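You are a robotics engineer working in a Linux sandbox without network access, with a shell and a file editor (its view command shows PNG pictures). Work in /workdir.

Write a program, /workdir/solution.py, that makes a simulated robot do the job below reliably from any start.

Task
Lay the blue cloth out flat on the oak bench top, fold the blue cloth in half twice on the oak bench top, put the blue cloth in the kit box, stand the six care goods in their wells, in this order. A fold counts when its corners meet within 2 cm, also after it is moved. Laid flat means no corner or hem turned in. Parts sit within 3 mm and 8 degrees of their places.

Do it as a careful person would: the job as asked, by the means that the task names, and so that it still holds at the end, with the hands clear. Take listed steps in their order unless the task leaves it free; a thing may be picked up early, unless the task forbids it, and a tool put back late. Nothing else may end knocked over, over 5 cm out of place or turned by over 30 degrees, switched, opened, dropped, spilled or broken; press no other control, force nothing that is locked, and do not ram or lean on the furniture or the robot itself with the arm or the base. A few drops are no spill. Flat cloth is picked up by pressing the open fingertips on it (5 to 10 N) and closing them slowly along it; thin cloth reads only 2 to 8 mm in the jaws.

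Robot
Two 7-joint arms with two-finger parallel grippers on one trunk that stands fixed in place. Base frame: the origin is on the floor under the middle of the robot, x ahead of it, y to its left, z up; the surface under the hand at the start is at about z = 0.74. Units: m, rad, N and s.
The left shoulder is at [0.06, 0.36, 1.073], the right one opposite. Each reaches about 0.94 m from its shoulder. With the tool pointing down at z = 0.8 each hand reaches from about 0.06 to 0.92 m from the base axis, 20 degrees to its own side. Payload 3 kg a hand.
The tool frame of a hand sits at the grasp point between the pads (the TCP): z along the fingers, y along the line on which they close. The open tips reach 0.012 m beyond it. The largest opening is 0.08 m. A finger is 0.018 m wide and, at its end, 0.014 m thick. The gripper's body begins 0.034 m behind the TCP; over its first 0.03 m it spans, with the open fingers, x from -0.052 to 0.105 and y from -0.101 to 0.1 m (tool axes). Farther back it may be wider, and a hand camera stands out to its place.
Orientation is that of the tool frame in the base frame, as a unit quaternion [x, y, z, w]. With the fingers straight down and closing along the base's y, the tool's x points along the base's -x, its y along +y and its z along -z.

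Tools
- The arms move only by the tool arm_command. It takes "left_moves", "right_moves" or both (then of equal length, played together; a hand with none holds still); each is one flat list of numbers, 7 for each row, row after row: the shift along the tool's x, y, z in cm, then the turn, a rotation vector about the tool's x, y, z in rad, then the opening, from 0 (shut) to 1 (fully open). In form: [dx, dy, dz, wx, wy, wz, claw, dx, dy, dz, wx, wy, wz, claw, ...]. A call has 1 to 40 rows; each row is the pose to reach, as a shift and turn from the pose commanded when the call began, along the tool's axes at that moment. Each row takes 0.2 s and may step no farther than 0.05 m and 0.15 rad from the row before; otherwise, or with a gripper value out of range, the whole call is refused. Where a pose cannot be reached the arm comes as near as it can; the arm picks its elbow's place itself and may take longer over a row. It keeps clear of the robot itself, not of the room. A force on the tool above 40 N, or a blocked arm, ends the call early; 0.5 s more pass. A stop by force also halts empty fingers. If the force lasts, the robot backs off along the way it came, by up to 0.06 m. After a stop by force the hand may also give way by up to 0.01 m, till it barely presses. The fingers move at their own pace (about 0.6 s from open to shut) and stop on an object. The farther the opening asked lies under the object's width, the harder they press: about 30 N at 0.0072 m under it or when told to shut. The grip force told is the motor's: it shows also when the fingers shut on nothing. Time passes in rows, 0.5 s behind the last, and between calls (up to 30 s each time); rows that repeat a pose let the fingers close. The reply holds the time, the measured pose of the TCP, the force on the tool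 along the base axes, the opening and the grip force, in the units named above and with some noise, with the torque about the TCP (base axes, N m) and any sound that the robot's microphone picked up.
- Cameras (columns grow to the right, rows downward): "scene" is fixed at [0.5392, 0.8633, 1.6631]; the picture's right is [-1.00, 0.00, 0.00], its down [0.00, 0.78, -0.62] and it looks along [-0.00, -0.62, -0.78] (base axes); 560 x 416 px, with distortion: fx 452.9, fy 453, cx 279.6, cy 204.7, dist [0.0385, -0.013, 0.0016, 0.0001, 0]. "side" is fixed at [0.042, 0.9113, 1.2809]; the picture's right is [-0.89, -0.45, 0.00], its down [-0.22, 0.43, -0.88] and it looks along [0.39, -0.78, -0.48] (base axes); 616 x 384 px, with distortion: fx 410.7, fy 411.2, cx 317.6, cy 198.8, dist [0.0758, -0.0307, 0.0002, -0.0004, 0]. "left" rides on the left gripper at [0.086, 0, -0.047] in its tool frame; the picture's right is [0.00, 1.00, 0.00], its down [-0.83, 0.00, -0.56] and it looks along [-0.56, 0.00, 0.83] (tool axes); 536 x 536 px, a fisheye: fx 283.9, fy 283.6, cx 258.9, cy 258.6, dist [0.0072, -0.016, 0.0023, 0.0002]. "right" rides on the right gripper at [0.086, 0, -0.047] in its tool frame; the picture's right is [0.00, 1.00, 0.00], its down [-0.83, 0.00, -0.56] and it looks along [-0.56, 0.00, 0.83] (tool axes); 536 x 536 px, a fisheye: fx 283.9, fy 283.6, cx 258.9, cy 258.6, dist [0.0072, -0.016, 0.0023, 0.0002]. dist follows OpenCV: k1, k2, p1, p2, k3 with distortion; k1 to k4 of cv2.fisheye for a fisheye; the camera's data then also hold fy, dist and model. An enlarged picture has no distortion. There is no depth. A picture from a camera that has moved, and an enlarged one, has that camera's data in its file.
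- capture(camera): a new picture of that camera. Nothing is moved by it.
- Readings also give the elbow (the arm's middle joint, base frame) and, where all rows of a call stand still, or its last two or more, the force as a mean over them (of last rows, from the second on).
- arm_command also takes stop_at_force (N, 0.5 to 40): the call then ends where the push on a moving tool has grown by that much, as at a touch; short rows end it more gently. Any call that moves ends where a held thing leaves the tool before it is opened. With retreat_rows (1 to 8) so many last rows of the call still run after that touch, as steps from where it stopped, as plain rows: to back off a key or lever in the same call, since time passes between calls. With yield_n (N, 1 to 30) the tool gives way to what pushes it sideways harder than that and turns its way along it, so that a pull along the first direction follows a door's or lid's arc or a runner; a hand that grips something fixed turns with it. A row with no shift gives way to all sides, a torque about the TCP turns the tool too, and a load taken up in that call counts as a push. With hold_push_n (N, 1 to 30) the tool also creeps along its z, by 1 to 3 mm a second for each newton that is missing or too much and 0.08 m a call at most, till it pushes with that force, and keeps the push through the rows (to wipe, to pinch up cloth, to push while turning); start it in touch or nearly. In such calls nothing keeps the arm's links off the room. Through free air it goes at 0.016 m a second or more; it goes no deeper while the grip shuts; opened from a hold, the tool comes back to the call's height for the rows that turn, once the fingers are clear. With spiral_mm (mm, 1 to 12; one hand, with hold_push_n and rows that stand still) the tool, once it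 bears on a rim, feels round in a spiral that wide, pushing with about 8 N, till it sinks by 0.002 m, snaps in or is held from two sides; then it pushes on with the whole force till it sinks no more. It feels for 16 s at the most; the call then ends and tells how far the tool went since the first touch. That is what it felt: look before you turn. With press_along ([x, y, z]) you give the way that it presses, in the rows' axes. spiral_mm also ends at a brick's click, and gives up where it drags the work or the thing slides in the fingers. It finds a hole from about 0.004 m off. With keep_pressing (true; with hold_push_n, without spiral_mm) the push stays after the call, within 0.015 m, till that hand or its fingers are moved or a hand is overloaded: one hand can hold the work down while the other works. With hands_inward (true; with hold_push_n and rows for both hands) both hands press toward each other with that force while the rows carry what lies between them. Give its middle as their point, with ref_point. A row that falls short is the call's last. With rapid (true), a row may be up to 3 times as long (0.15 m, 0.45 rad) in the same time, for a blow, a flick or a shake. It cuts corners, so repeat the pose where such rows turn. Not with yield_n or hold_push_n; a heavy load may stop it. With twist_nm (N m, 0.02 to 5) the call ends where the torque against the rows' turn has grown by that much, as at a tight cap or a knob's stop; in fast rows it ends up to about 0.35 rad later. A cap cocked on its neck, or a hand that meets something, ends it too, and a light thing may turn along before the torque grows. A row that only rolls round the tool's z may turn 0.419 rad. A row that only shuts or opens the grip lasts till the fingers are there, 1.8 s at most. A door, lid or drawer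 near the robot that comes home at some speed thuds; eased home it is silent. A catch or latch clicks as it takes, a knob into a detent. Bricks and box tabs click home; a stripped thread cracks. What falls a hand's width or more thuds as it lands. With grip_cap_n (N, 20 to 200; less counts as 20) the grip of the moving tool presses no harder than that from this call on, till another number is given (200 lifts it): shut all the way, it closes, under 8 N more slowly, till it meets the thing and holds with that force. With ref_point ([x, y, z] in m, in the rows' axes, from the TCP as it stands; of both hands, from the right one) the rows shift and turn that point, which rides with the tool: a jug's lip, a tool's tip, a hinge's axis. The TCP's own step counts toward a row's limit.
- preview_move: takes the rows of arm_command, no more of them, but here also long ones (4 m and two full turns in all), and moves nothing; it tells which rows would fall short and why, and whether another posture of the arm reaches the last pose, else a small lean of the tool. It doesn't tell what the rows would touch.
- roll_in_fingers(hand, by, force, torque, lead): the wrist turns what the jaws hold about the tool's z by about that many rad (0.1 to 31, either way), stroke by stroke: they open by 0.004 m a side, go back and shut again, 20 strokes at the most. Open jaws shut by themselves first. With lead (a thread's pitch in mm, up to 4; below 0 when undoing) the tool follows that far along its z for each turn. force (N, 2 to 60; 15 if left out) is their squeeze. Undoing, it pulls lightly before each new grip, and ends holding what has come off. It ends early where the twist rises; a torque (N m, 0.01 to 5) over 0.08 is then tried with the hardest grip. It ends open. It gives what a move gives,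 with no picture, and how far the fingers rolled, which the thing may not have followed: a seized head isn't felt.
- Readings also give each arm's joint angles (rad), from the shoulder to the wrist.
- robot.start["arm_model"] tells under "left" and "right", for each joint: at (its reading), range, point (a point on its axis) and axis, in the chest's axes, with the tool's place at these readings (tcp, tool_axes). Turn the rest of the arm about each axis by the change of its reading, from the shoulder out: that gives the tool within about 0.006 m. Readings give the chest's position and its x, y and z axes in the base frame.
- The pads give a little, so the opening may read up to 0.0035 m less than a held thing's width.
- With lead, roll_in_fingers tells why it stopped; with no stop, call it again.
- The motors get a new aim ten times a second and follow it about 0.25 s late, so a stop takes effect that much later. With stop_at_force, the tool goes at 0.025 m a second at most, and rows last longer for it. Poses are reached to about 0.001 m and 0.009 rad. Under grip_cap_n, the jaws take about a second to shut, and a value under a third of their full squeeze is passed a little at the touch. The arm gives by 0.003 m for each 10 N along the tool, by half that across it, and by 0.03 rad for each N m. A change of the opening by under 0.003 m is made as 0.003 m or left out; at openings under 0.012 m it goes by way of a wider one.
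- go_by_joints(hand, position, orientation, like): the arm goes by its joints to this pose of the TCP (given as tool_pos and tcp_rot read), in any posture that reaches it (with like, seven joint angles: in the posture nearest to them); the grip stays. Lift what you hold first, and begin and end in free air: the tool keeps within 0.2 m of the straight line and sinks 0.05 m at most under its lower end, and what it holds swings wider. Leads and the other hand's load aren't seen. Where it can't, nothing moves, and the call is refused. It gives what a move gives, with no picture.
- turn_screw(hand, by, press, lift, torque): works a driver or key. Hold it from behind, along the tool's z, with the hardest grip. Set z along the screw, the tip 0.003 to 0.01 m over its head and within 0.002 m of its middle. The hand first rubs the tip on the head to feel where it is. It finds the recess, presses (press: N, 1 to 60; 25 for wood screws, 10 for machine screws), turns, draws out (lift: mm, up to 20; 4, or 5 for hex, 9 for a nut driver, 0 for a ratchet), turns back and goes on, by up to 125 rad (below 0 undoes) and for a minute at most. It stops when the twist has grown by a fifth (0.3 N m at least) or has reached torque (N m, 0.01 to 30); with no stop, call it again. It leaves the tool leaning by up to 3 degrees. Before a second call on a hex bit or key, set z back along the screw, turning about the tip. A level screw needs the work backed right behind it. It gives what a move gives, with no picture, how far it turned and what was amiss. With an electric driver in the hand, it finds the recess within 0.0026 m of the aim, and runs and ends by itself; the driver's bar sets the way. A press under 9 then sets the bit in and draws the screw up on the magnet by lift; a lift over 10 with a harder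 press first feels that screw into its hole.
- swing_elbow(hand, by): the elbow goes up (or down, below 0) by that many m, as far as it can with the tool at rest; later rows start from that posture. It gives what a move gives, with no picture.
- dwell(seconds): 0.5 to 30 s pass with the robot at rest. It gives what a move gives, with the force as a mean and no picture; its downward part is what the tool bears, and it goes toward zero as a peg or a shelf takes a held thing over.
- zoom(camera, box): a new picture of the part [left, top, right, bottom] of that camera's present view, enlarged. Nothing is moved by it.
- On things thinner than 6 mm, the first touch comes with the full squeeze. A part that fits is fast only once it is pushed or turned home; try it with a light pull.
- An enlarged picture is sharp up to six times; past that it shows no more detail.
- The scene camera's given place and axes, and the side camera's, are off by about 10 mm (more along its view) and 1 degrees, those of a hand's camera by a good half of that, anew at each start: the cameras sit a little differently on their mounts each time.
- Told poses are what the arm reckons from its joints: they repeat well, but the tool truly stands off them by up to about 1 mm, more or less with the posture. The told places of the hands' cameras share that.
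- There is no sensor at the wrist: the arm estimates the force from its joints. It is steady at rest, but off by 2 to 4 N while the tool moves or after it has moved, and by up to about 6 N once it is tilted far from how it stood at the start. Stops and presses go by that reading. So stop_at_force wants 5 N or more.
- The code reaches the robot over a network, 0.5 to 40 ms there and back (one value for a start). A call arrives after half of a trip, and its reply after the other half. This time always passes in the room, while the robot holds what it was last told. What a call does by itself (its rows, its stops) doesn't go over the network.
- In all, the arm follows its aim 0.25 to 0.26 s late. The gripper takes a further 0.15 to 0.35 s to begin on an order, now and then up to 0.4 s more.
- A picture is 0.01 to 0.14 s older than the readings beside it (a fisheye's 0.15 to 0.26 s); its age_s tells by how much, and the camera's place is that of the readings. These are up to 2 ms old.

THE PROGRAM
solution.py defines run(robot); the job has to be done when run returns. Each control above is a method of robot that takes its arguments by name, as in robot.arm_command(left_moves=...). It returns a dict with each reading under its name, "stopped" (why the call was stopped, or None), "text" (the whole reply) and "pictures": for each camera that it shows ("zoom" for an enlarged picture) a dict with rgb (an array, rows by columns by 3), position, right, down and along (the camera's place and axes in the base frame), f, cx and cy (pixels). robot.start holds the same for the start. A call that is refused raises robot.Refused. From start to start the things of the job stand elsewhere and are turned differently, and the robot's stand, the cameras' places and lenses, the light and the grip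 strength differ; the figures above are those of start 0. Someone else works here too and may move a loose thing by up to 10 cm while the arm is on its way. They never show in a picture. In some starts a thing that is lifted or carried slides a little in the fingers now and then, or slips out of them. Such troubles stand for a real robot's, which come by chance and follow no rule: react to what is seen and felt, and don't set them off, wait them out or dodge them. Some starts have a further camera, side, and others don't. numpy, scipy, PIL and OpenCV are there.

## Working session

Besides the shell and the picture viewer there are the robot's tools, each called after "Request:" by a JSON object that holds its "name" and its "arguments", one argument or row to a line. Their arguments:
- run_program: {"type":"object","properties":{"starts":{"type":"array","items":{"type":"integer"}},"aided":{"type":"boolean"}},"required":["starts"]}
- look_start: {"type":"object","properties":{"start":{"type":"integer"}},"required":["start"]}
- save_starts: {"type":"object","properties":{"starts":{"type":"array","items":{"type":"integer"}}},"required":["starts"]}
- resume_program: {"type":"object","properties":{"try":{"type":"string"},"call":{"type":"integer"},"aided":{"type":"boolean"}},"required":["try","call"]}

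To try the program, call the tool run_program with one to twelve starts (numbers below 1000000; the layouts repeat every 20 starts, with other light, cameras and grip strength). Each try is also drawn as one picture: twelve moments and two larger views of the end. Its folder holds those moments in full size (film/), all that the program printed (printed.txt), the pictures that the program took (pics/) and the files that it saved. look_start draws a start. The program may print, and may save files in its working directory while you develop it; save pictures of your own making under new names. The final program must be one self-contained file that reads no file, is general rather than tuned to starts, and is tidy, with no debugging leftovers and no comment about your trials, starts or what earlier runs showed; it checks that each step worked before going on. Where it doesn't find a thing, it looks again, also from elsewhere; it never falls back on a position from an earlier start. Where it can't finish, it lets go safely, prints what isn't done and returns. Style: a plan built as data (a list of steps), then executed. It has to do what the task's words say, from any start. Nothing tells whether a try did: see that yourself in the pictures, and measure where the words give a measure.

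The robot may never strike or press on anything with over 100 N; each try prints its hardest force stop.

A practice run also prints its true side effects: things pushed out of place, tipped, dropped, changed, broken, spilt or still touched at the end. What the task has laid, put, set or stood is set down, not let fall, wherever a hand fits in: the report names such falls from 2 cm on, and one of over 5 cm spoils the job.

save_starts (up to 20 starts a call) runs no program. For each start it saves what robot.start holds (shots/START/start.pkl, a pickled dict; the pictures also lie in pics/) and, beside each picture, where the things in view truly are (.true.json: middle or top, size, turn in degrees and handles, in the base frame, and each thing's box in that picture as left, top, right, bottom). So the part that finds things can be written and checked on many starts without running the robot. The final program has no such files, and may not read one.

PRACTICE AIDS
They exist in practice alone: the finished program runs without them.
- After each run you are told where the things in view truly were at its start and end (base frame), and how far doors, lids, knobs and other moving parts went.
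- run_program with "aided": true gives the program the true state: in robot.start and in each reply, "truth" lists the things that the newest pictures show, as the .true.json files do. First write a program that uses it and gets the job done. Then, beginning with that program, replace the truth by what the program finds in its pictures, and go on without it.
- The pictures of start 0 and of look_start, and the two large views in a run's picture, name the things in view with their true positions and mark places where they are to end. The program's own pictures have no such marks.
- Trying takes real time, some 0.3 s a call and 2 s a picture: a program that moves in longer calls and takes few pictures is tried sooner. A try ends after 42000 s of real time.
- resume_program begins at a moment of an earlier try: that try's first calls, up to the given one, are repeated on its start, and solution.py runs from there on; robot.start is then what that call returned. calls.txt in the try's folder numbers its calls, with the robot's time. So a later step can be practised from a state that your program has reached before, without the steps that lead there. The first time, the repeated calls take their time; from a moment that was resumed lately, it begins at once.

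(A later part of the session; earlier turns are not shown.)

```bash
cd /workdir; cat src/a_core.py
```

```text
"""Spread a cloth, fold it twice, put it in the kit box and stand six care goods in their wells."""
from collections import Counter, namedtuple
from contextlib import suppress
from functools import partial
from itertools import chain, permutations, product

import cv2
import numpy as np
from scipy.optimize import least_squares, minimize
from scipy.spatial.transform import Rotation

HANDS = ("left", "right")
SHOULDER = {"left": np.array([0.06, 0.36, 1.073]), "right": np.array([0.06, -0.36, 1.073])}
SIDE = {"left": 1, "right": -1}
UPPER_ARM, FOREARM = 0.3266, 0.3928
ELBOW_KINKS = (0.2554, 0.2116)  # how far these two stand off the arm's line when the joints read 0
BENCH_Z = 0.74
TIP = 0.012                     # the fingertips reach this far beyond the TCP
FULL_GAP = 0.08
CLEAR_Z = 0.90                  # a TCP this high passes over everything on the bench
CAMERA_ON_TOOL = np.array([0.086, 0.0, -0.047])

# yaw: the way the hand's camera faces; lean: the way the fingers point (rad); gap: jaw opening
Pose = namedtuple("Pose", "x y z yaw lean_x lean_y gap", defaults=(0.0, 0.0, 0.0, FULL_GAP))


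class Trouble(Exception):
    """A motion or a step did not come out as planned."""


# ---------------------------------------------------------------- geometry

def unit(angle):
    return np.array([np.cos(angle), np.sin(angle)])


def heading(v):
    return float(np.arctan2(v[1], v[0]))


def norm(v):
    return np.linalg.norm(v, axis=-1)


def wrap(angle, centre=0.0, period=2 * np.pi):
    return (angle - centre + period / 2) % period - period / 2 + centre


def turned(v, angle):
    return np.asarray(v) @ np.array([unit(angle), unit(angle + np.pi / 2)])


def at_height(xy, z):
    xy = np.asarray(xy, float)
    return np.concatenate([xy, np.broadcast_to(z, xy.shape[:-1])[..., None]], -1)


def xy_of(pose):
    return np.array(pose[:2])


def shifted(pose, by, dz=0.0):
    return pose._replace(x=pose.x + by[0], y=pose.y + by[1], z=pose.z + dz)


def leant(pose, by):
    return pose._replace(lean_x=pose.lean_x + by[0], lean_y=pose.lean_y + by[1])


def rotation_of(pose):
    return (Rotation.from_rotvec([pose.lean_y, -pose.lean_x, 0])
            * Rotation.from_euler("z", pose.yaw) * Rotation.from_quat([0, 1, 0, 0]))


def middle_yaw(hand, xy):
    """The yaw at which the last joint is in the middle of its range."""
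    return heading(np.asarray(xy) - SHOULDER[hand][:2]) - SIDE[hand] * np.pi / 4


def wrist_of(hand, pose):
    """From the shoulder to the wrist, with the elbow up."""
    along = rotation_of(pose).apply([0, 0, 1])
    flange = np.array(pose[:3]) - 0.21 * along - SHOULDER[hand]
    outward = at_height(unit(heading(flange)), 0.0)
    outward -= along * (outward @ along)
    return flange - 0.088 * outward / norm(outward)


def posture(hand, pose):
    """The joint angles for a pose, with the elbow over the line from the shoulder to the hand; rough if it leans aside."""
    def angle(a, b, opposite):
        return np.arccos(np.clip((a * a + b * b - opposite ** 2) / (2 * a * b), -1, 1))

    wrist, outward = wrist_of(hand, pose), heading(xy_of(pose) - SHOULDER[hand][:2])
    shoulder = np.arctan2(wrist[:2] @ unit(outward), wrist[2]) - angle(UPPER_ARM, norm(wrist), FOREARM) - ELBOW_KINKS[0]
    elbow = np.pi - angle(UPPER_ARM, FOREARM, norm(wrist)) + sum(ELBOW_KINKS)
    return [-SIDE[hand] * outward, shoulder, 0, elbow, 0, np.pi - shoulder - elbow - unit(outward) @ pose[4:6],
            SIDE[hand] * (pose.yaw - outward)]


def in_reach(hand, pose):
    return (0.222 < norm(wrist_of(hand, pose)) < 0.70 and abs(pose.yaw - middle_yaw(hand, pose[:2])) < 2.65
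            and posture(hand, pose)[5] > -0.55)


def within_reach(hand, pose):
    """The pose, leant towards or away from the shoulder as little as it takes to reach it without a flip of the wrist."""
    outward = unit(heading(xy_of(pose) - SHOULDER[hand][:2]))
    options = (leant(pose, lean * outward) for lean in sorted(np.arange(-0.7, 0.9, 0.05), key=abs))
    return next((option for option in options
                 if 0.235 < norm(wrist_of(hand, option)) < 0.69 and posture(hand, option)[5] > -0.05), pose)


def arm_balls(hand, pose):
    """Balls that cover a hand and its forearm, as rows of x, y, z and radius."""
    on_tool = np.array([(0, y, -0.065, 0.04) for y in np.linspace(-0.07, 0.07, 5)]
                       + [(x, 0, -0.055, 0.027) for x in (-0.028, 0.05, 0.085)]
                       + [(0, 0, z, 0.055) for z in (-0.13, -0.17, -0.21, -0.25)])
    wrist = wrist_of(hand, pose)
    sag = np.sqrt(max(0.365 ** 2 - norm(wrist / 2) ** 2, 0.0))
    forearm = SHOULDER[hand] + np.linspace(wrist, 0.45 * wrist + [0, 0, sag], 8)
    return np.vstack([np.c_[rotation_of(pose).apply(on_tool[:, :3]) + pose[:3], on_tool[:, 3]],
                      at_height(forearm, 0.098)])


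def room_between(a, b):
    """The least room between two sets of balls."""
    return (norm(a[:, None, :3] - b[:, :3]) - a[:, 3:] - b[:, 3]).min()


def pitched(xy, z, yaw, pitch, gap=FULL_GAP):
    """A pose whose fingers lean about the line on which they close; above 0 away from the camera."""
    return Pose(*xy, z, yaw, *(pitch * unit(yaw)), gap)


def pitch_of(pose):
    return float(unit(pose.yaw) @ pose[4:6])


def hand_points(pose):
    """Points over the underside of a hand: fingers, body and camera."""
    fingers = [(x, side * (pose.gap / 2 + t * thick), z) for x in (-0.009, 0.009) for side in (-1, 1)
               for t in (0, 0.5, 1) for z, thick in ((TIP, 0.014), (-0.008, 0.014), (-0.022, 0.026))]
    body = list(product(np.linspace(-0.033, 0.033, 5), np.linspace(-0.103, 0.103, 14), [-0.034]))
    stalks = list(product([-0.052, 0.066, 0.085, 0.105], [-0.025, 0, 0.025], [-0.034]))
    wrist = [(*(0.06 * unit(a)), -0.12) for a in np.arange(8) * np.pi / 4]
    return rotation_of(pose).apply(fingers + body + stalks + wrist) + pose[:3]


def clearance(pose, posts, walls):
    """The least room between a hand and the walls or upright posts (rows of x, y, radius, top)."""
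    points = hand_points(pose)
    room = np.maximum(norm(points[:, None, :2] - posts[:, :2]) - posts[:, 2], points[:, 2:] - posts[:, 3])
    return min(room.min(initial=1.0), walls[0] - points[:, 0].max(), points[:, 1].min() - walls[1],
               points[:, 2].min(where=np.arange(len(points)) >= 36, initial=1.0) - BENCH_Z)


def camera_place(pose):
    return rotation_of(pose).apply(CAMERA_ON_TOOL) + pose[:3]


def camera_at(xy, yaw, height, pitch):
    """The pose that puts the hand's camera at this height over xy."""
    x, y, z = at_height(xy, BENCH_Z + height) - camera_place(pitched((0, 0), 0, yaw, pitch))
    return pitched((x, y), z, yaw, pitch)


def view_pose(hand, xy, yaw, height, lean=0.3):
    """The pose that puts the hand's camera at this height as nearly over xy as it gets, looking nearly straight down."""
    pose = camera_at(xy, yaw, height, -lean)
    outward = unit(heading(xy_of(pose) - SHOULDER[hand][:2]))
    nearby = (shifted(pose, by * outward) for by in sorted(np.arange(-0.7, 0.3, 0.01), key=abs))
    return next((near for near in nearby if 0.25 < norm(wrist_of(hand, near)) < 0.67), pose)


# ---------------------------------------------------------------- cameras

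OAK = np.array([190.0, 155.0, 110.0])


def balanced(rgb):
    """The picture, smoothed a little and scaled so that the bench top has its usual colour."""
    image = cv2.GaussianBlur(np.asarray(rgb, np.float32), (0, 0), 0.7)
    r, g, b = np.moveaxis(image, -1, 0)
    oak = (r > 50) & (r > g) & (g > 1.08 * b) & (r > 1.25 * b)
    gain = OAK / np.median(image[oak], axis=0) if oak.sum() > 500 else 1.0
    return (image * gain).astype(np.float32)


def warmth(colour):
    """About 0.26 on oak, near 0 on grey things, below 0 on blue ones."""
    return (colour[..., 0] - colour[..., 2]) / (colour[..., 0] + colour[..., 2] + 10)


def largest_blob(mask):
    _, labels, stats, _ = cv2.connectedComponentsWithStats(mask.astype(np.uint8))
    return labels == 1 + np.argmax(stats[1:, cv2.CC_STAT_AREA]) if len(stats) > 1 else labels > 0


def outlines(mask, low, grain):
    """The outer outlines of a plan's mask, as places, with their areas."""
    found = cv2.findContours(mask.astype(np.uint8), cv2.RETR_EXTERNAL, cv2.CHAIN_APPROX_NONE)[0]
    return [(c[:, 0, ::-1] * grain + low, cv2.contourArea(c) * grain ** 2) for c in found]


class View:
    """A picture of a hand's fisheye camera, with the means to go between pixels and places."""

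    def __init__(self, picture, mount=np.zeros(6)):
        self.picture = picture
        self.colour = balanced(picture["rgb"])
        self.hsv = cv2.cvtColor(self.colour, cv2.COLOR_RGB2HSV)
        self.focal = np.array([picture["f"], picture.get("fy", picture["f"])])
        self.centre = np.array([picture["cx"], picture["cy"]])
        self.lens = np.r_[picture["dist"][::-1], 1.0]
        self.remount(mount)

    def remount(self, mount):
        """Corrects the told camera place by a shift and a turn, both in the camera's axes."""
        told = np.array([self.picture[k] for k in ("right", "down", "along")], float).T
        self.origin = np.array(self.picture["position"], float) + told @ mount[:3]
        self.axes = told @ Rotation.from_rotvec(mount[3:]).as_matrix()

    def pixels(self, points):
        d = (np.asarray(points, float) - self.origin) @ self.axes
        r = np.maximum(norm(d[..., :2]), 1e-9)
        angle = np.minimum(np.arctan2(r, d[..., 2]), 1.5)
        bent = angle * np.polyval(self.lens, angle ** 2)
        return self.centre + self.focal * d[..., :2] * (bent / r)[..., None]

    def rays(self, pixels):
        d = (np.asarray(pixels, float) - self.centre) / self.focal
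        bent = np.maximum(norm(d), 1e-9)
        angle = bent
        for _ in range(5):
            angle = bent / np.polyval(self.lens, angle ** 2)
        return at_height(d * (np.sin(angle) / bent)[..., None], np.cos(angle)) @ self.axes.T

    def places(self, pixels, z):
        """Where the rays of these pixels meet the level plane at height z."""
        rays = self.rays(pixels)
        return self.origin[:2] + rays[..., :2] * (z - self.origin[2]) / np.minimum(rays[..., 2:], -1e-3)

    def sample(self, image, points):
        """The values of an image-sized array at a two-dimensional array of points."""
        uv = self.pixels(points).astype(np.float32)
        return cv2.remap(image, uv[..., 0], uv[..., 1], cv2.INTER_LINEAR)

    def plan(self, low, high, z, grain):
        """The level plane at height z seen from above: cell [i, j] lies at low + grain * (i, j)."""
        grid = np.meshgrid(*(np.arange(a, b, grain) for a, b in zip(low, high)), indexing="ij")
        return self.sample(self.colour, at_height(np.stack(grid, -1), z))


# ---------------------------------------------------------------- arms

class Arms:
    """Moves the hands through poses given in the base frame and keeps the latest readings."""

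    def __init__(self, robot):
        self.robot = robot
        self.readings = dict(robot.start)
        self.asked_gap = {h: FULL_GAP if self.gap(h) > FULL_GAP / 2 else 0.0 for h in HANDS}
        self.mount = {h: np.zeros(6) for h in HANDS}
        self.walls = (np.inf, -np.inf)          # x of the wall ahead, y of the wall on the right

    def call(self, control, **arguments):
        try:
            reply = getattr(self.robot, control)(**arguments)
        except self.robot.Refused as refusal:
            raise Trouble(f"{control} was refused: {refusal}")
        self.readings.update(reply)
        return reply

    def clock(self):
        return float(self.readings["clock"])

    def gap(self, hand):
        return float(self.readings[hand + "_opening"])

    def force(self, hand):
        return np.array(self.readings[hand + "_force"], float)

    def pose(self, hand):
        position = self.readings[hand + "_tool_pos"]
        rotation = Rotation.from_quat(self.readings[hand + "_tcp_rot"])
        along = rotation.apply([0, 0, 1])
        lean = unit(heading(along)) * np.arctan2(norm(along[:2]), -along[2])
        upright = Rotation.from_rotvec([-lean[1], lean[0], 0]) * rotation
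        yaw = wrap(heading(upright.apply([-1, 0, 0])), middle_yaw(hand, position[:2]))
        return Pose(*position, yaw, *lean, self.asked_gap[hand])

    def span(self):
        return norm(xy_of(self.pose("left")) - xy_of(self.pose("right")))

    def look(self, hand):
        return View(self.call("capture", camera=hand)["pictures"][hand], self.mount[hand])

    def rows(self, hand, poses):
        now = self.pose(hand)
        back = rotation_of(now).inv()
        return [round(float(v), 5) for p in poses
                for v in (*back.apply(np.subtract(p[:3], now[:3])) * 100,
                          *(back * rotation_of(p)).as_rotvec(), np.clip(p.gap / FULL_GAP, 0, 1))]

    def move(self, ways, step=0.045, lead=0, rest=0, **options):
        """Takes each hand through its list of poses, together. Returns why it stopped, or None."""
        last = {h: self.pose(h) for h in ways}
        paths = {h: [last[h]] * lead for h in ways}
        for i in range(max(map(len, ways.values()))):
            goal = {h: way[min(i, len(way) - 1)] for h, way in ways.items()}
            change = {h: np.subtract(goal[h], last[h]) for h in ways}
            count = int(np.ceil(max(max(norm(c[:3]) / step, norm(c[3:6]) / 0.13) for c in change.values())))
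            if count == 0 and (i == 0 or any(c[6] for c in change.values())):
                count = 1
            for h in ways:
                paths[h] += [Pose(*(last[h] + change[h] * (k + 1) / count))._replace(gap=goal[h].gap)
                             for k in range(count)]
            last = goal
        paths = {h: path + path[-1:] * rest for h, path in paths.items()}
        rows = 40 if all(np.ptp([p.yaw for p in path]) < 2.6 for path in paths.values()) else 20
        for i in range(0, max(map(len, paths.values())), rows):
            part = {h: path[i:i + rows] for h, path in paths.items()}
            reply = self.call("arm_command", **{h + "_moves": self.rows(h, part[h]) for h in ways}, **options)
            self.asked_gap.update({h: part[h][-1].gap for h in ways})
            if reply["stopped"]:
                return reply["stopped"]
        return None

    def go(self, ways, within=0.015, **options):
        """Like move, but the hands have to arrive."""
        stopped = self.move(ways, **options)
        if stopped:
            raise Trouble(f"stopped on the way: {stopped}")
        for hand, way in ways.items():
            miss = np.subtract(self.pose(hand), way[-1])
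            if norm(miss[:3]) > within or norm(miss[3:6]) > 10 * within:
                raise Trouble(f"the {hand} hand fell short")

    def route(self, hand, goal):
        """Up, off the walls, round the shoulder rather than past it, and down to the goal."""
        def inside(pose):
            return pose._replace(x=min(pose.x, self.walls[0] - 0.14), y=max(pose.y, self.walls[1] + 0.14))

        start, end = (p._replace(z=max(p.z, CLEAR_Z)) for p in (self.pose(hand), goal))
        half = Pose(*np.add(inside(start), inside(end)) / 2)._replace(gap=goal.gap)
        out = [xy_of(p) - SHOULDER[hand][:2] for p in (half, start, end)]
        detour = max(0.0, min(0.36, (norm(out[1]) + norm(out[2])) / 2) - norm(out[0]))
        return [start, inside(start), shifted(half, unit(heading(out[0])) * detour), inside(end), end, goal]

    def travel(self, goals, **options):
        self.go({h: self.route(h, goal) for h, goal in goals.items()}, **options)

    def reach(self, goal, **options):
        """Takes the right hand there. Beside the wall it turns first, by its joints: turning on the way swings the elbow out."""
        start, inside = self.route("right", goal)[:2]
        turn = goal.yaw - middle_yaw("right", goal[:2]) - inside.yaw + middle_yaw("right", inside[:2])
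        if self.has_strayed("right") or abs(turn) > 0.6 and self.walls[1] > SHOULDER["right"][1] - 0.3:
            inside = inside._replace(z=max(inside.z, CLEAR_Z + 0.04))
            self.go({"right": [start, inside]}, **options)
            self.by_joints("right", inside._replace(yaw=inside.yaw + turn))
        self.travel({"right": goal}, **options)

    def has_strayed(self, hand):
        """Whether the elbow is off to one side."""
        return abs(self.readings[hand + "_joint angles"][2]) > 0.45

    def by_joints(self, hand, pose):
        with suppress(Trouble):
            self.call("go_by_joints", hand=hand, position=[float(v) for v in pose[:3]],
                      orientation=rotation_of(pose).as_quat().tolist(), like=[float(v) for v in posture(hand, pose)])

    def look_from(self, hand, poses):
        """A picture of this hand's camera, once the hands are at about these poses, high over the bench."""
        self.travel(poses, within=0.06, rest=1)
        view = self.look(hand)
        for moved in filter(self.has_strayed, poses):
            self.by_joints(moved, self.pose(moved))
        return view

    def park_left(self):
        if norm(np.subtract(self.pose("left"), parked("left"))[:4]) > 0.05:
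            self.travel({"left": parked("left")}, within=0.06)

    def part_hands(self):
        """Moves the hands up, away from each other and away from their shoulders, as far as they will go."""
        across = unit(heading(xy_of(self.pose("left")) - xy_of(self.pose("right")))) + [0, 1]
        for hand in HANDS * 2:
            pose = self.pose(hand)
            out = xy_of(pose) - SHOULDER[hand][:2]
            away = 0.02 * SIDE[hand] * across * (self.span() < 0.5) + np.clip(0.4 - norm(out), 0, 0.06) * unit(heading(out))
            self.move({hand: [within_reach(hand, shifted(pose, away, 0.03 * (pose.z < 1.0)))]})

    def set_gap(self, hands, gap, **options):
        self.move({h: [self.pose(h)._replace(gap=gap)] for h in hands}, **options)


def parked(hand):
    return Pose(0.56, 0.38 * SIDE[hand], 1.02)
```

```bash
cd /workdir; cat src/d_shape.py src/e_room.py
```

```text
# ---------------------------------------------------------------- the cloth's outline

CLOTH_SIDE = 0.285
BLUNT = 0.0095                  # a corner that falls this short is turned in
STEP = 0.002                    # between the points of an outline

# inward: heading of the bisector; squareness: near 1 for a right angle with straight legs
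Vertex = namedtuple("Vertex", "index xy inward angle squareness")
# xy: where two hems would meet; short: how far before that the cloth ends
Tip = namedtuple("Tip", "xy outward short")


def cross(a, b):
    return a[..., 0] * b[..., 1] - a[..., 1] * b[..., 0]


class Shape:
    """The outline of the cloth from above, counter-clockwise."""

    def __init__(self, outline):
        ring = np.vstack([outline, outline[:1]])
        run = np.r_[0, np.cumsum(norm(np.diff(ring, axis=0)))]
        points = np.array([np.interp(np.arange(0, run[-1], STEP), run, column) for column in ring.T]).T
        area = cross(points, np.roll(points, -1, 0)).sum() / 2
        self.points, self.area = points[::int(np.sign(area))], abs(area)
        self.share = self.area / CLOTH_SIDE ** 2
        moments = cv2.moments(np.float32(self.points))
        self.middle = np.array([moments["m10"], moments["m01"]]) / moments["m00"]
        self.frame = frame = cv2.boxPoints(cv2.minAreaRect(np.float32(self.points * 1000))) / 1000
        self.centre = frame.mean(0)
        self.sides = sorted((frame[1] - frame[0], frame[2] - frame[1]), key=norm)
        self.missing = norm(frame[:, None] - self.points).min(1).max()      # of the worst corner of the frame
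        self.vertices = self.find_vertices()
        self.corners = [max(self.vertices, key=lambda v: v.xy @ (corner - self.centre), default=None) for corner in frame]

    def stretch(self, first, last):
        return self.points[np.arange(first, last + 1) % len(self.points)]

    def find_vertices(self, leg=14):
        ahead, behind = (np.roll(self.points, k, 0) - self.points for k in (-leg, leg))
        angle = np.arctan2(cross(ahead, behind), (ahead * behind).sum(1)) % (2 * np.pi)
        sharpest = np.min([np.roll(angle, k) for k in range(-leg, leg + 1)], axis=0)
        vertices = []
        for i in np.flatnonzero((angle == sharpest) & (angle < 2.4)):
            legs = [self.stretch(i + 2, i + 25), self.stretch(i - 25, i - 2)[::-1]]
            opening = (heading(legs[1][-1] - legs[1][0]) - heading(legs[0][-1] - legs[0][0])) % (2 * np.pi)
            squareness = np.exp(-((opening - np.pi / 2) / 0.35) ** 2 - (max(map(bulge, legs)) / 0.005) ** 2)
            vertices.append(Vertex(i, self.points[i], heading(ahead[i]) + angle[i] / 2, angle[i], squareness))
        return vertices

    def bulge_between(self, a, b):
        """How far the outline strays from the straight line between two vertices, on the nearer way round."""
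        i, j = sorted((a.index, b.index))
        return min(bulge(self.stretch(i, j)), bulge(self.stretch(j, i + len(self.points))))

    def spans(self, apart):
        """The lengths between corners that are so many apart: 1 for the hems, 2 for the diagonals."""
        places = np.array([corner.xy for corner in self.corners])
        return norm(places - np.roll(places, -apart, 0))

    def lies_open(self):
        """Whether it all but fills a rectangle of about its own size."""
        short, long = norm(np.array(self.sides))
        return (self.share > 0.68 and self.area > 0.86 * short * long and long < CLOTH_SIDE + 0.035
                and len(self.vertices) >= 4 and self.missing < 0.06)

    def is_nearly_square(self):
        return self.lies_open() and self.share > 0.86 and self.spans(1).min() > 0.17

    def tip_at(self, corner):
        """Extends the two hems near a corner of the frame until they meet."""
        outward = unit(heading(corner - self.centre))
        away = norm(self.points - corner)
        near = self.points[np.abs(away - max(0.075, 0.04 + 1.45 * away.min())) < 0.03]
        hems = [near[side * cross(near - corner, outward) > 0] for side in (1, -1)]
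        (p, u), (q, v) = ((hem.mean(0), np.linalg.svd(hem - hem.mean(0))[2][0]) for hem in hems)
        meet = p + u * cross(q - p, v) / cross(u, v)
        return Tip(meet, outward, float(((meet - self.points) @ outward).min()))

    def tips(self):
        return [self.tip_at(corner) for corner in self.frame]

    def flaps(self):
        """The tips at which a cloth that lies open is turned in."""
        return [tip for tip in self.tips() if tip.short > BLUNT] if self.lies_open() else []

    def middle_lines(self):
        """The middle of the four corners, and the two lines that join the middles of opposite hems."""
        places = np.array([corner.xy for corner in self.corners])
        middles = (places + np.roll(places, -1, 0)) / 2
        return places.mean(0), middles[:2] - middles[2:]

    def is_flat(self, slack):
        """Whether all four tips show, and no hem or diagonal is short by more than this."""
        return (self.is_nearly_square() and self.share > 0.93 and max(tip.short for tip in self.tips()) < BLUNT
                and max(corner.angle for corner in self.corners) < 2.0 and self.spans(1).min() > CLOTH_SIDE - slack
                and self.spans(2).min() > np.sqrt(2) * (CLOTH_SIDE - slack))

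    def is_oblong(self, short, long, within, rounded):
        """Whether it fills a rectangle of about this size, out to corners that are rounded by no more than that."""
        size = norm(np.array(self.sides))
        return bool(len(self.vertices) >= 4 and np.abs(size - [short, long]).max() < within
                    and self.missing < rounded and self.area > (size[0] - rounded) * (size[1] - rounded))

    def places_near(self, xy):
        """Places spread over the cloth, well inside its outline, the nearest to this one first."""
        outline = np.float32(self.points)
        grid = product(*(np.arange(column.min(), column.max(), 0.02) for column in self.points.T))
        inside = [np.array(place) for place in grid if cv2.pointPolygonTest(outline, place, True) > 0.012]
        return sorted(inside, key=lambda place: norm(place - xy))


def bulge(points):
    chord = points[-1] - points[0]
    return np.abs(cross(points - points[0], chord)).max() / max(norm(chord), 1e-6)


def leg_towards(vertex, other):
    """The heading of that leg of a vertex which points more towards the other vertex."""
    return vertex.inward + vertex.angle / 2 * np.sign(wrap(heading(other.xy - vertex.xy) - vertex.inward))


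def pair_merit(shape, a, b):
    """How likely two vertices are the ends of one hem."""
    length = norm(a.xy - b.xy)
    hem = np.exp(-(shape.bulge_between(a, b) / 0.025) ** 2 - ((length - CLOTH_SIDE + 0.005) / 0.03) ** 2)
    pointed = sum(min(2.4 - vertex.angle, 0.8) for vertex in (a, b))
    in_line = sum(np.exp(-(wrap(leg_towards(v, w) - heading(w.xy - v.xy)) / 0.35) ** 2) for v, w in ((a, b), (b, a)))
    return a.squareness + b.squareness + 2 * hem + 0.5 * pointed + 0.4 * in_line + 2 * (1 - abs(length / CLOTH_SIDE - 1))

# ---------------------------------------------------------------- what is where

BAY_FROM_WELLS = 0.145          # from the middle of the wells to the middle of the cloth's compartment
BAY_SIDE = 0.182
BOX_TOP_Z = 0.766


class Room:
    """The bench, the box, the goods and the bystanders, as last seen."""

    def __init__(self, arms):
        self.arms = arms
        self.edges = None           # near x, far x, right y, left y
        self.wells = {}             # good -> place of its well
        self.bay = None             # middle of the cloth's compartment
        self.goods = {}             # good -> place
        self.seated = set()
        self.bystanders = np.zeros((0, 4))
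        self.work = None            # middle of the square on which the cloth is worked

    def survey(self):
        """Looks over the bench with both hands, and calibrates their cameras on its edges."""
        arms = self.arms
        views = {h: [arms.look(h)] for h in HANDS}
        for x, y, yaw, height in ((0.54, 0.30, 0.0, 0.42), (0.62, 0.24, np.pi / 2, 0.29), (0.53, 0.26, np.pi, 0.39)):
            arms.travel({h: view_pose(h, (x, y * SIDE[h]), -SIDE[h] * yaw, height) for h in HANDS}, rest=1)
            for h in HANDS:
                views[h].append(arms.look(h))
        arms.mount, self.edges = calibrate(views)
        arms.walls = (self.edges[1] + 0.005, self.edges[2] - 0.005)
        views = views["left"] + views["right"]
        self.measure_box(self.find_box(views[4:]))
        self.look_for_goods(views)
        self.bystanders = self.find_bystanders(views)
        left_of_box = self.bay[1] + BAY_SIDE / 2 + 0.055 + CLOTH_SIDE / 2
        self.work = np.array([max(self.edges[0] + 0.04 + CLOTH_SIDE / 2, 0.55), max(left_of_box, 0.08)])

    def measure_left_edge(self, view):
        """Measures the bench's left edge anew, close to the camera that took this picture."""
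        places = view.places(edge_pixels(view, self.edges * [-1, 1, -1, 1], 3), BENCH_Z)
        near = places[np.abs(places[:, 0] - view.origin[0]) < 0.2]
        if len(near) < 10:
            raise Trouble("the bench's left edge is not in view")
        self.edges[3] = np.median(near[:, 1])

    def look_down(self, xy, yaw, height, lean=0.3):
        """A picture of the right hand's camera from over this place."""
        self.arms.reach(view_pose("right", xy, yaw, height, lean), within=0.06, rest=1)
        return self.arms.look("right")

    def find_box(self, views):
        """Roughly where the wells are, in these views or else in closer ones."""
        closer = (self.look_down((self.edges[0] + x, y), 0.0, 0.27) for y in (-0.4, -0.2, 0.0) for x in (0.2, 0.35))
        for view in chain(views, closer):
            wells = find_wells(view, self.edges[[0, 2]], self.edges[[1, 3]], 0.001)
            if len(wells) >= 4:
                return np.median(wells[:, :2], axis=0)
        raise Trouble("the wells are not in view")

    def measure_box(self, around):
        """Looks at the wells from several sides, which also refines the right camera's mount."""
        arms, views, sightings = self.arms, [], []
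        arms.park_left()
        for yaw, back in ((np.pi, 0.0), (np.pi / 2, 0.0), (0.0, 0.0), (0.0, 0.07), (np.pi / 4, 0.02), (2.3, 0.04)):
            arms.reach(pitched(around - back * unit(yaw), 0.91, yaw, 0), within=0.06, rest=1)
            view = arms.look("right")
            wells = find_wells(view, around - 0.22, around + 0.22)
            if len(wells) == len(GOODS):
                around = wells[:, :2].mean(0)
                views.append(view)
                sightings.append(wells)
            if len(views) == 4:
                break
        if len(views) < 3:
            raise Trouble("the six wells were not seen from several sides")
        arms.mount["right"], places = refine_mount(views, sightings, arms.mount["right"])
        self.wells = dict(zip(sorted(GOODS, key=lambda good: good.width), places))
        across = np.linalg.svd(places - places.mean(0))[2][1]
        bays = places.mean(0) + BAY_FROM_WELLS * np.array([across, -across])
        colours = sum(warmth(view.sample(view.colour, at_height(bays[None], BENCH_Z))[0]) for view in views)
        self.bay = bays[np.argmin(colours)]

    def find_bystanders(self, views, grain=0.005):
        """Posts round whatever hides the oak from every view, besides the cloth, the box and the goods."""
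        low, high = self.edges[[0, 2]] + 0.02, self.edges[[1, 3]] - 0.02
        plans = np.array([view.plan(low, high, BENCH_Z, grain) for view in views])
        oak = (warmth(plans) > 0.12) & (warmth(plans) < 0.42)
        blue = (warmth(plans) < -0.12) & (plans[..., 1] > plans[..., 0])
        disc = cv2.getStructuringElement(cv2.MORPH_ELLIPSE, (9, 9))
        cloth = cv2.dilate((~oak.any(0) & (blue.sum(0) > 1)).astype(np.uint8), disc)
        hidden = cv2.morphologyEx((~oak.any(0) & (cloth == 0)).astype(np.uint8), cv2.MORPH_OPEN, disc)
        known = np.array([self.bay, self.wells_middle(), *self.goods.values()])
        rims = [rim[::2] for rim, _ in outlines(hidden, low, grain) if norm(rim.mean(0) - known).min() > 0.08]
        return np.array([[*xy, 0.006, BENCH_Z + 0.10] for rim in rims for xy in rim]).reshape(-1, 4)

    def wells_middle(self):
        return np.mean(list(self.wells.values()), axis=0)

    def box_heading(self):
        return heading(self.wells_middle() - self.bay)

    def follow_box(self, view, least=1):
        """Moves the box, as remembered, onto the empty wells in this view. Returns how far, or None if too few show."""
        seen = find_wells(view, self.wells_middle() - 0.2, self.wells_middle() + 0.2)
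        empty = [good for good in GOODS if good not in self.seated]
        known = np.array([self.wells[good] for good in empty]).reshape(-1, 2)
        alike = np.abs(seen[:, 2:] - [good.width + WELL_PLAY for good in empty]) < 0.003
        options = []
        for (i, k), turn in product(np.argwhere(alike), np.arange(-0.6, 0.61, 0.02)):
            moved = turned(known - known[k], turn) + seen[i, :2]
            near = alike * np.maximum(0.005 - norm(seen[:, None, :2] - moved), 0)
            change = 0.01 * norm(moved - known).mean() + 0.005 * abs(turn)
            options.append((near.sum() - change, turn, np.argwhere(near > 0).tolist()))
        _, turn, pairs = max(options, default=(0, 0, []))
        if len(pairs) < least:
            return None
        now, before = (places[index, :2] for places, index in zip((seen, known), np.transpose(pairs)))

        def follow(xy):
            return turned(xy - before.mean(0), turn) + now.mean(0)

        self.bay = follow(self.bay)
        self.wells = {good: follow(xy) for good, xy in self.wells.items()}
        self.wells.update({empty[k]: seen[i, :2] for i, k in pairs})
        self.goods.update({good: self.wells[good] for good in self.seated})
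        return norm(now - before).max()

    def look_at_box(self):
        """Finds the box again while its wells are empty."""
        for yaw, height in ((np.pi / 2, 0.26), (0.0, 0.36), (np.pi, 0.36)):
            if self.follow_box(self.look_down(self.wells_middle(), yaw, height), least=4) is not None:
                return
        raise Trouble("the box is not to be seen")

    def look_for_goods(self, views, goods=GOODS):
        """Updates the places of the goods that these views show; returns those that they don't."""
        found = {good: find_good(views, good, self.edges) for good in goods}
        self.goods.update({good: xy for good, xy in found.items() if xy is not None})
        return [good for good, xy in found.items() if xy is None]

    def overview(self, good):
        """Looks for the loose goods from high up, and from elsewhere too, until this one has been seen."""
        near, (_, y) = self.edges[0], self.wells_middle()
        last = self.goods.get(good, self.bay)
        self.arms.park_left()
        for xy, yaw, height in (((max(near + 0.22, 0.5), y + 0.05), 0.0, 0.37), ((near + 0.25, y + 0.3), 0.0, 0.37),
                                (last - [0.08, 0], 0.0, 0.26), ((near + 0.15, y + 0.1), np.pi / 2, 0.37),
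                                (last + [0, 0.08], np.pi / 2, 0.26), ((near + 0.3, y - 0.05), np.pi, 0.37)):
            view = self.look_down(xy, yaw, height, 0.4)
            if good not in self.look_for_goods([view], [g for g in GOODS if g not in self.seated]):
                return
        raise Trouble(f"the {good.name} is not to be seen")

    def beyond_box(self, xy):
        """How far outside the box's rim that is; below 0 inside."""
        along, across = turned(xy - self.bay, -self.box_heading())
        return max(abs(across), -along, along - 0.11) - 0.097

    def by_box(self, xy):
        """Whether a fallen good there may rest on the box, or lean on it."""
        return self.beyond_box(xy) < 0.03

    def floors_at(self, xy):
        """The heights on which a good may stand about there."""
        in_bay = (xy - self.bay) @ unit(self.box_heading()) < BAY_SIDE / 2
        inside = [BENCH_Z + 0.005, BENCH_Z + 0.012] if in_bay else [WELL_FLOOR_Z, INSERT_Z]
        return [BENCH_Z] * int(self.beyond_box(xy) > -0.008) + inside * int(self.beyond_box(xy) < 0.003)

    def floor_under(self, good, point):
        """The height down to which the fingers may go at this point on the axis of a fallen good."""
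        posts = self.posts(but=good)
        tops = posts[(norm(posts[:, :2] - point[:2]) < 0.015) & (posts[:, 3] < point[2] + 0.004), 3]
        seen = point[2] - good.width / 2 + 0.002
        raised = self.by_box(point[:2]) and seen > tops.max(initial=BENCH_Z) + 0.005
        return seen if raised else tops.max(initial=BENCH_Z)

    def posts(self, but=None):
        """Everything that stands on the bench, as upright posts."""
        rows = [[*xy, good.width / 2, BENCH_Z + good.height + 0.004 * (good in self.seated)]
                for good, xy in self.goods.items() if good != but]
        for u, v in product(np.arange(-0.09, 0.201, 0.01), np.arange(-0.09, 0.091, 0.01)):
            rim = max(-u, abs(v), u - 0.11) > 0.085
            if rim or u > 0.085:
                rows.append([*(self.bay + turned((u, v), self.box_heading())), 0.006, BOX_TOP_Z if rim else INSERT_Z])
        return np.concatenate([rows, self.bystanders])

    def clearance(self, pose, but=None):
        posts = self.posts(but)
        return clearance(pose, posts[norm(posts[:, :2] - xy_of(pose)) < 0.16], self.arms.walls)

    def goods_clearance(self, pose):
        posts = self.posts()
        return clearance(pose, posts[posts[:, 3] > BOX_TOP_Z], self.arms.walls)

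    def in_cloths_way(self, xy):
        """Whether a good there would stand on the work square, or between it and the box."""
        return xy[1] > self.work[1] - 0.26 or (abs(xy[0] - self.bay[0]) < 0.12 and xy[1] > self.bay[1] - 0.09)
```

```bash
cd /workdir; cat dev/hooks.py dev/res.py dev/full.py; cat t68.py; cat lg.sh seq.sh odd.sh sumrun.sh
```

```text
# ================= development hooks
import time as _time, pickle as _pickle
_T0=_time.time(); _N=[0,0]; _ARMS=[None]; TAG=['']
_print=print
def log(*a):
    with open('log.txt','a') as f, np.printoptions(precision=4,suppress=True,linewidth=200): _print(*a,file=f)
def truth(name):
    for t in _ARMS[0].readings.get('truth') or []:
        if t['name']==name: return t
_TR={}
_call=Arms.call
def _logged(self,control,**kw):
    _ARMS[0]=self
    try: r=_call(self,control,**kw)
    except Trouble as e:
        log('REFUSED',control,e); raise
    _N[0]+=1
    for t in r.get('truth') or []: _TR[t['name']]=t
    if control in('capture','zoom'):
        _N[1]+=1; cam=kw['camera']; c=truth('blue cloth')
        _pickle.dump({'pic':r['pictures'][cam if control=='capture' else 'zoom'],'cloth':c,'mount':self.mount.get(cam),'truth':r.get('truth'),'st':{k:v for k,v in self.readings.items() if k not in('pictures','text','truth')}},open(f'snap{_N[1]:03d}_{TAG[0]}_{cam}.pkl','wb'))
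        log(f'#{_N[0]} snap{_N[1]} {cam} {TAG[0]}',(c.get('own_corners'),c.get('lies_open'),c.get('top_z')) if c else '')
    else:
        hs=[h for h in HANDS if h+'_moves' in kw or kw.get('hand')==h]
        n=max([len(kw.get(h+'_moves',[]))//7 for h in HANDS])
        msg=f"#{_N[0]} {control if control!='arm_command' else ''} n={n} {({k:v for k,v in kw.items() if 'moves' not in k and k not in('like','position','orientation','press_along')}) or ''} real={_time.time()-_T0:.0f} clk={r.get('clock')}"
        if control=='preview_move': msg+=' '+r['text']
        else:
            for h in hs: msg+=f" {h[0].upper()}={np.round(self.pose(h)[:6],4).tolist()} F={r.get(h+'_force')} o={r.get(h+'_opening')} g={r.get(h+'_gripper_force')} e={r.get(h+'_elbow')[1]} q3={r.get(h+'_joint angles')[2]}"
            if r.get('stopped'): msg+=' STOP '+str(r['stopped'])[:200]
            extra=[l for l in r['text'].split('\n') if any(w in l for w in('short','reach','sound','heard','limit','left the')) and not r.get('stopped')]
            if extra: msg+='\nTEXT '+' | '.join(extra)[:400]
        log(msg)
    return r
Arms.call=_logged
_STARTS={(0.6581,0.2306):0,(0.4804,0.0669):1,(0.483,0.0473):2,(0.5956,0.2632):3,(0.676,0.1743):4,(0.5148,0.1834):5,(0.4802,0.0689):6,(0.5914,0.1984):7,(0.4807,0.2654):8,(0.5423,0.1109):9,(0.6035,0.1539):10,(0.6719,0.0375):11,(0.5235,0.2892):12,(0.5981,0.2269):13,(0.5152,0.0684):14,(0.603,0.1384):15,(0.4085,-0.0387):16,(0.4698,0.2728):17,(0.6165,0.19):18,(0.4077,0.0501):19}
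def start_id(robot):
    p=np.array(robot.start['left_tool_pos'][:2]); return min(_STARTS.items(),key=lambda kv:np.linalg.norm(p-kv[0]))[1]
def thing(robot,name):
    return [t for t in robot.start['truth'] if t['name']==name][0]

def report(tag,s=None):
    t=_TR['blue cloth']; c=np.array(t['own_corners'])
    log('SHAPE',tag,*(('area',round(s.area/CLOTH_SIDE**2,3),'frame',np.int32(norm(np.array(s.sides))*1000),'miss',int(s.missing*1000),*((np.int32(s.spans(1)*1000),np.int32(s.spans(2)[:2]*1000)) if s.is_nearly_square() else ()),*(('tips',[round(t.short*1000) for t in s.tips()]) if s.lies_open() else ())) if s else ()),'| open',t['lies_open'],'top',t['top_z'],np.int32([1000*norm(c[i]-c[j]) for i,j in((0,1),(1,2),(2,3),(3,0),(0,2),(1,3))]),np.int32(np.round((c-c.mean(0))*1000)).tolist())
def rebuild(robot,base,gaps=None):
    import glob,re
    a=Arms(robot); room=Room(a); d=f'/workdir/runs/{base}'
    for h in HANDS: a.mount[h]=_pickle.load(open(sorted(glob.glob(f'{d}/snap*see*_{h}.pkl'))[-1],'rb'))['mount']
    l=[l for l in open(d+'/log.txt') if l.startswith('edges')][0]; v=np.array(list(map(float,re.findall(r'-?\d+\.\d*',l))))
    room.edges,room.bay,room.work=v[:4],v[4:6],v[6:8]; a.walls=(v[1]+.005,v[2]-.005)
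    room.wells={g:room.bay+[0,-.145] for g in GOODS}
    for f in sorted(glob.glob(f'{d}/snap*.pkl')):
        for t in _pickle.load(open(f,'rb'))['truth'] or []: _TR[t['name']]=t
    room.goods={g:np.array(_TR[g.name]['centre'][:2]) for g in GOODS}
    C=Cloth(a,room); C.shape=True
    a.asked_gap={h:a.gap(h) if a.gap(h)>.01 else 0.0 for h in HANDS}
    return a,room,C
def variant():
    import fcntl
    with open('/workdir/queue.txt','r+') as f:
        fcntl.flock(f,fcntl.LOCK_EX); L=f.read().strip().split('\n'); f.seek(0); f.truncate(); f.write('\n'.join(L[1:]))
    log('VARIANT',L[0]); return eval('dict('+L[0]+')')
import sys as _sys
V={}
def minutes(): return (_time.time()-_T0)/60
def safely(fn,*a,**k):
    try: fn(*a,**k)
    except Late: raise
    except Exception as e: log('HOOKERR',repr(e))
def after(owner,name,fn):
    f=getattr(owner,name) if owner else globals()[name]
    def g(*a,**k):
        r=f(*a,**k); safely(fn,r,*a,**k); return r
    setattr(owner,name,g) if owner else globals().__setitem__(name,g)
def before(owner,name,fn):
    f=getattr(owner,name)
    def g(*a,**k): safely(fn,*a,**k); return f(*a,**k)
    setattr(owner,name,g)
def found(good,p):
    t=_TR.get(good.name)
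    if t: log('found',good.name,'stands' if stands(p) else 'lies','fit',round(p.fit,2),'err',np.round((middle_of_good(good,p)-t['centre'])*1000,1),'tilt',t.get('tilt'),round(np.degrees(np.arccos(p.axis[2]))),'yaw',t.get('yaw'),round(np.degrees(heading(p.axis))))
_K=[0]; _ACT=['']
def _seen(s,*a,**k):
    who=_sys._getframe(3).f_code.co_name; up=_sys._getframe(4).f_code.co_name
    tag={'fold_first':'f1','check_stowed':'box','check_pack':{'fold_second':'f2','smooth_pack':'sm'}.get(up,'f3')}.get(who)
    if not tag: tag=_K[0]; _K[0]+=1
    if 'blue cloth' in _TR: report(tag,s)
after(Cloth,'see',_seen)
after(Room,'survey',lambda r,s:log('edges',s.edges,'bay',s.bay,'work',s.work))
after(None,'locate',lambda r,v,g,*a:found(g,r))
after(None,'fit_slide',lambda r,v,g,f:log('slide',round((r.foot-f)[2]*1000),'fit',round(r.fit,2)))
after(Room,'follow_box',lambda r,*a,**k:log('follow',r))
after(None,'fit_level',lambda r,s,p:_sys._getframe(3).f_code.co_name=='hover_over' and found(s[0].good,r))
before(Goods,'grip',lambda s,pl,p,h:log('pick',h.good.name,np.array(p[:6]),h[1:]))
before(Goods,'release',lambda s:log('release',np.array(s.arms.pose('right')[:3])))
before(Cloth,'check_hold',lambda s,hs:log('hold',{h:s.arms.gap(h) for h in hs}))
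before(Spreader,'stroke',lambda s,e:_ACT.__setitem__(0,('BRUSH ' if max(t.short for t in e)>BLUNT else 'SMOOTH ')+str([round(t.short*1000) for t in e])+f' D={norm(e[0].xy-e[1].xy)*1000:.0f}'))
after(Room,'measure_left_edge',lambda r,s,v:log('RES edge',s.edges[3],np.round(_TR['blue cloth']['own_corners'],3).tolist()))
before(Spreader,'tow',lambda s,sh,aloft:_ACT.__setitem__(0,f'TOW {aloft}'))
before(Spreader,'stretch_and_lay',lambda s,sh,p,o:_ACT.__setitem__(0,f'LAY {o} {s.stalls}'))
def _down(s,poses,*a): log(_ACT[0] or 'DOWN',[np.array(p[:4]) for p in (poses or {}).values()]); _ACT[0]=''
before(Cloth,'come_down',_down)
def _curls(r,s):
    c=np.array(_TR['blue cloth']['own_corners']); log('CURLS',[(int(round(1000*k)),int(round(1000*(c[np.argmin(norm(c[:,:2]-xy)),2]-.74)))) for k,xy in r])
after(Cloth,'curls',_curls)
def print(*a): _print(*a); log('TROUBLE' if a[0].startswith('while') else 'FAILED' if a[0].startswith('could') else 'RESULT',*a)
class Late(Exception): pass
def _way(r,s,l): log("WAY",r)
after(Folder,"lower_side",_way)
def _late(*a):
    if minutes()>V.get('limit',85): raise Late
before(Spreader,'rehang',_late); before(Spreader,'stroke',_late)
def traced(plan):
    def act(step):
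        log('STEP',step.name,'call',_N[0]); TAG[0]='see_'+'-'.join(step.name.split()[:3:2]+step.name.split()[-1:]); step.action()
    return [s._replace(action=partial(act,s)) for s in plan]
def topple(a,room,G,C,seed):
    R='right'; rng=np.random.default_rng(seed)
    s=C.see(); poses=C.pinch_one('left',[Spot(s.middle,0.,.05)],(0,.5,-.5,1,-1)); C.pinch(poses); a.go(C.carry(poses,[(s.middle,.2,0),(room.work+[0,.38],.1,0),(room.work+[0,.38],.04,0)])); a.set_gap(['left'],.05)
    for k,g in enumerate(GOODS):
        TAG[0]='top'
        try:
            G.pick(g,G.find(g)); p=a.pose(R); xy=xy_of(p)+(room.wells[g]-xy_of(p))*rng.uniform(.2,1.1); xy[0]=max(xy[0],room.edges[0]+.15)
            a.reach(within_reach(R,pitched(xy,.85,p.yaw,.5,0.))); a.set_gap([R],.07); a.call('dwell',seconds=2); a.look(R); log('LYING',_TR[g.name])
        except Trouble as e: log('TOPPLE',e)
def run(robot):
    V.update(variant()); globals().update({k:v for k,v in V.items() if k.isupper()}); a=Arms(robot); plan=make_plan(a); room=plan[0].action.__self__; G=plan[-2].action.__self__; C=plan[7].action.__self__.cloth; plan=traced(plan)
    try:
        if V.get('topple'): execute(plan[:1]); topple(a,room,G,C,V['topple']); log('UNDONE',execute(plan[-8:-1]))
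        elif V.get('loop'):
            execute(plan[:7])
            while True: log('UNDONE',execute(plan[7:-8])); _late()
        elif V.get('quick'): execute(plan[:1]); C.see(); log('UNDONE',execute(plan[-3:-2]))
        else: log('UNDONE',execute(plan))
    except Late: log('LATE')
    a.travel({h:parked(h) for h in HANDS}); a.call('capture',camera='scene')
    for g in GOODS: t=_TR[g.name]; log('END',g.name,t['centre'],t.get('tilt'),np.round((t['centre'][:2]-room.wells[g])*1000))
    report('end')
def _late2(*a):
    if minutes()>V.get('limit',85)+12: raise Late
before(Goods,'stand_in_well',_late2)
import glob,re,sys,numpy as np,collections
# per-ply offsets (towards 2nd fold, towards 1st fold, up) from the bottom ply
R=collections.defaultdict(list)
for f in sorted(sum((glob.glob(f'runs/{r}_*/log.txt') for r in sys.argv[1:]),[])):
    C=None; order=None; last=None
    for l in open(f):
        if ' snap' in l and '([[' in l: C=np.array(eval(l[l.index('([[')+1:l.index(']]')+2]))
        if l.startswith('WAY'):
            s=np.sign(float(re.findall(r'-?\d+',l)[0])); c=C-C.mean(0); low=s*c[:,0]>0; left=c[:,1]>0
            order=[int(np.flatnonzero(m)[0]) for m in (low&~left,~low&~left,~low&left,low&left)]; last=None
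        if l.startswith('SHAPE') and l.split()[1] in('f2','f3','box','sm') and order:
            tag=l.split()[1]
            if tag==last=='box': continue
            last=tag
            if tag=='f2': u,v=np.array([0,1.]),np.array([s,0.])
            else: u,v=(np.array([-1.,0]),np.array([0,-1.])) if s<0 else (np.array([0,-1.]),np.array([-1.,0]))
            if tag!='f2' and s<0: u,v=np.array([-1.,0]),np.array([0,-1.])
            d=(C[order]-C[order[0]])*1000; o=np.c_[d[:,:2]@u,d[:,:2]@v,d[:,2]][1:]; gap=np.linalg.norm(d[:,None]-d,axis=2).max()
            if gap<60: R[tag].append(o)
            print(f[5:17],int(s),tag.ljust(3),f'{gap:3.0f}',' '.join(str(np.int32(np.round(x)).tolist()).ljust(15) for x in o))
for k,a in R.items(): print(k,np.round(np.mean(a,0)).tolist(),np.round(np.std(a,0)).tolist())
#!/bin/sh
# lg.sh RUN START : non-call lines of a log
grep -v '^#\|^left_\|^right_\|^left\|^righ' runs/$1_start$2/log.txt | sed 's/np.float64//g; s/Pose(.*yaw=(\(.\{5\}\).*lean_x=(\(.\{5\}\).*lean_y=(\(.\{5\}\).*gap[^)]*)/yaw \1 \2 \3/' | cut -c1-${3:-170}
#!/bin/sh
# seq.sh RUN START : snap number, shape and action
awk '/snap[0-9]+ /{s=$2} /^SHAPE/{printf "\n%s %s", s, $0} /^(LAY|TOW|SMOOTH|BRUSH|TROUBLE)/{printf "  => %s", substr($0,1,24)}' runs/$1_start$2/log.txt | sed 's/SHAPE [0-9a-z]* area//; s/| open [0-9.]* top/top/; s/\] \[\[.*\]\]/]/; s/\[array.*//; s/  */ /g' | cut -c1-190
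#!/bin/sh
# odd.sh RUN : unusual stops
for f in runs/$1_start*/log.txt; do grep -h 'STOP\|^TEXT' $f | grep -v 'changed by as much\|thud\|click' | sed "s|^|$(echo $f | sed "s/.*start//; s/.log.txt//") |; s/ [eog]=[-0-9.]*//g; s/ q3=[-0-9.]*//g; s/real=[0-9]* clk=[0-9.]*//; s/; the commanded.*//; s/\(\.[0-9][0-9]\)[0-9]*/\1/g; s/ out of reach, approached as far as the arm can//" | cut -c1-${2:-260}; done
#!/bin/bash
# sumrun.sh RUN : cloth history per start
for d in runs/$1_start*; do f=$d/log.txt; echo "== ${d#*start} $(grep -h VARIANT $f | cut -c9-) real=$(grep -o 'real=[0-9]*' $f | tail -1 | cut -c6-)"; python3 - $f <<'PY'
import sys,re,numpy as np
o=[]
for l in open(sys.argv[1]):
    w=l.split()
    if l.startswith('SHAPE'):
        if w[1]=='end': continue
        if w[1].isdigit(): o.append(w[3][1:4])
        else:
            c=np.array(eval(l[l.index('[['):])); D=np.linalg.norm(c[:,None]-c,axis=2)
            m=D.max() if w[1][:2]!='f1' else np.sort(D,axis=1)[:,1].max()
            o.append(f"\n   {w[1]} {l[l.index('frame')+6:l.index('|')].strip()} GAP={m:.0f}")
    elif l.startswith('GATHER'): o.append('g'+w[1][3:]+w[2][3:])
    elif l.startswith('WAY'): o.append('W'+w[1][1:]+w[2][:-2])
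    elif l.startswith('FAILED'): o.append('<'+l.split(': ',1)[1].strip()[:40]+'>')
    elif l.startswith(('SMOOTH','LAY ','TOW','TROUBLE','BRUSH')): o.append({'SM':'s','LA':'L','TO':'T','TR':'!','BR':'b'}[l[:2]]+('o' if w[1]=='True' else ''))
print('  ',' '.join(o))
PY
done
```

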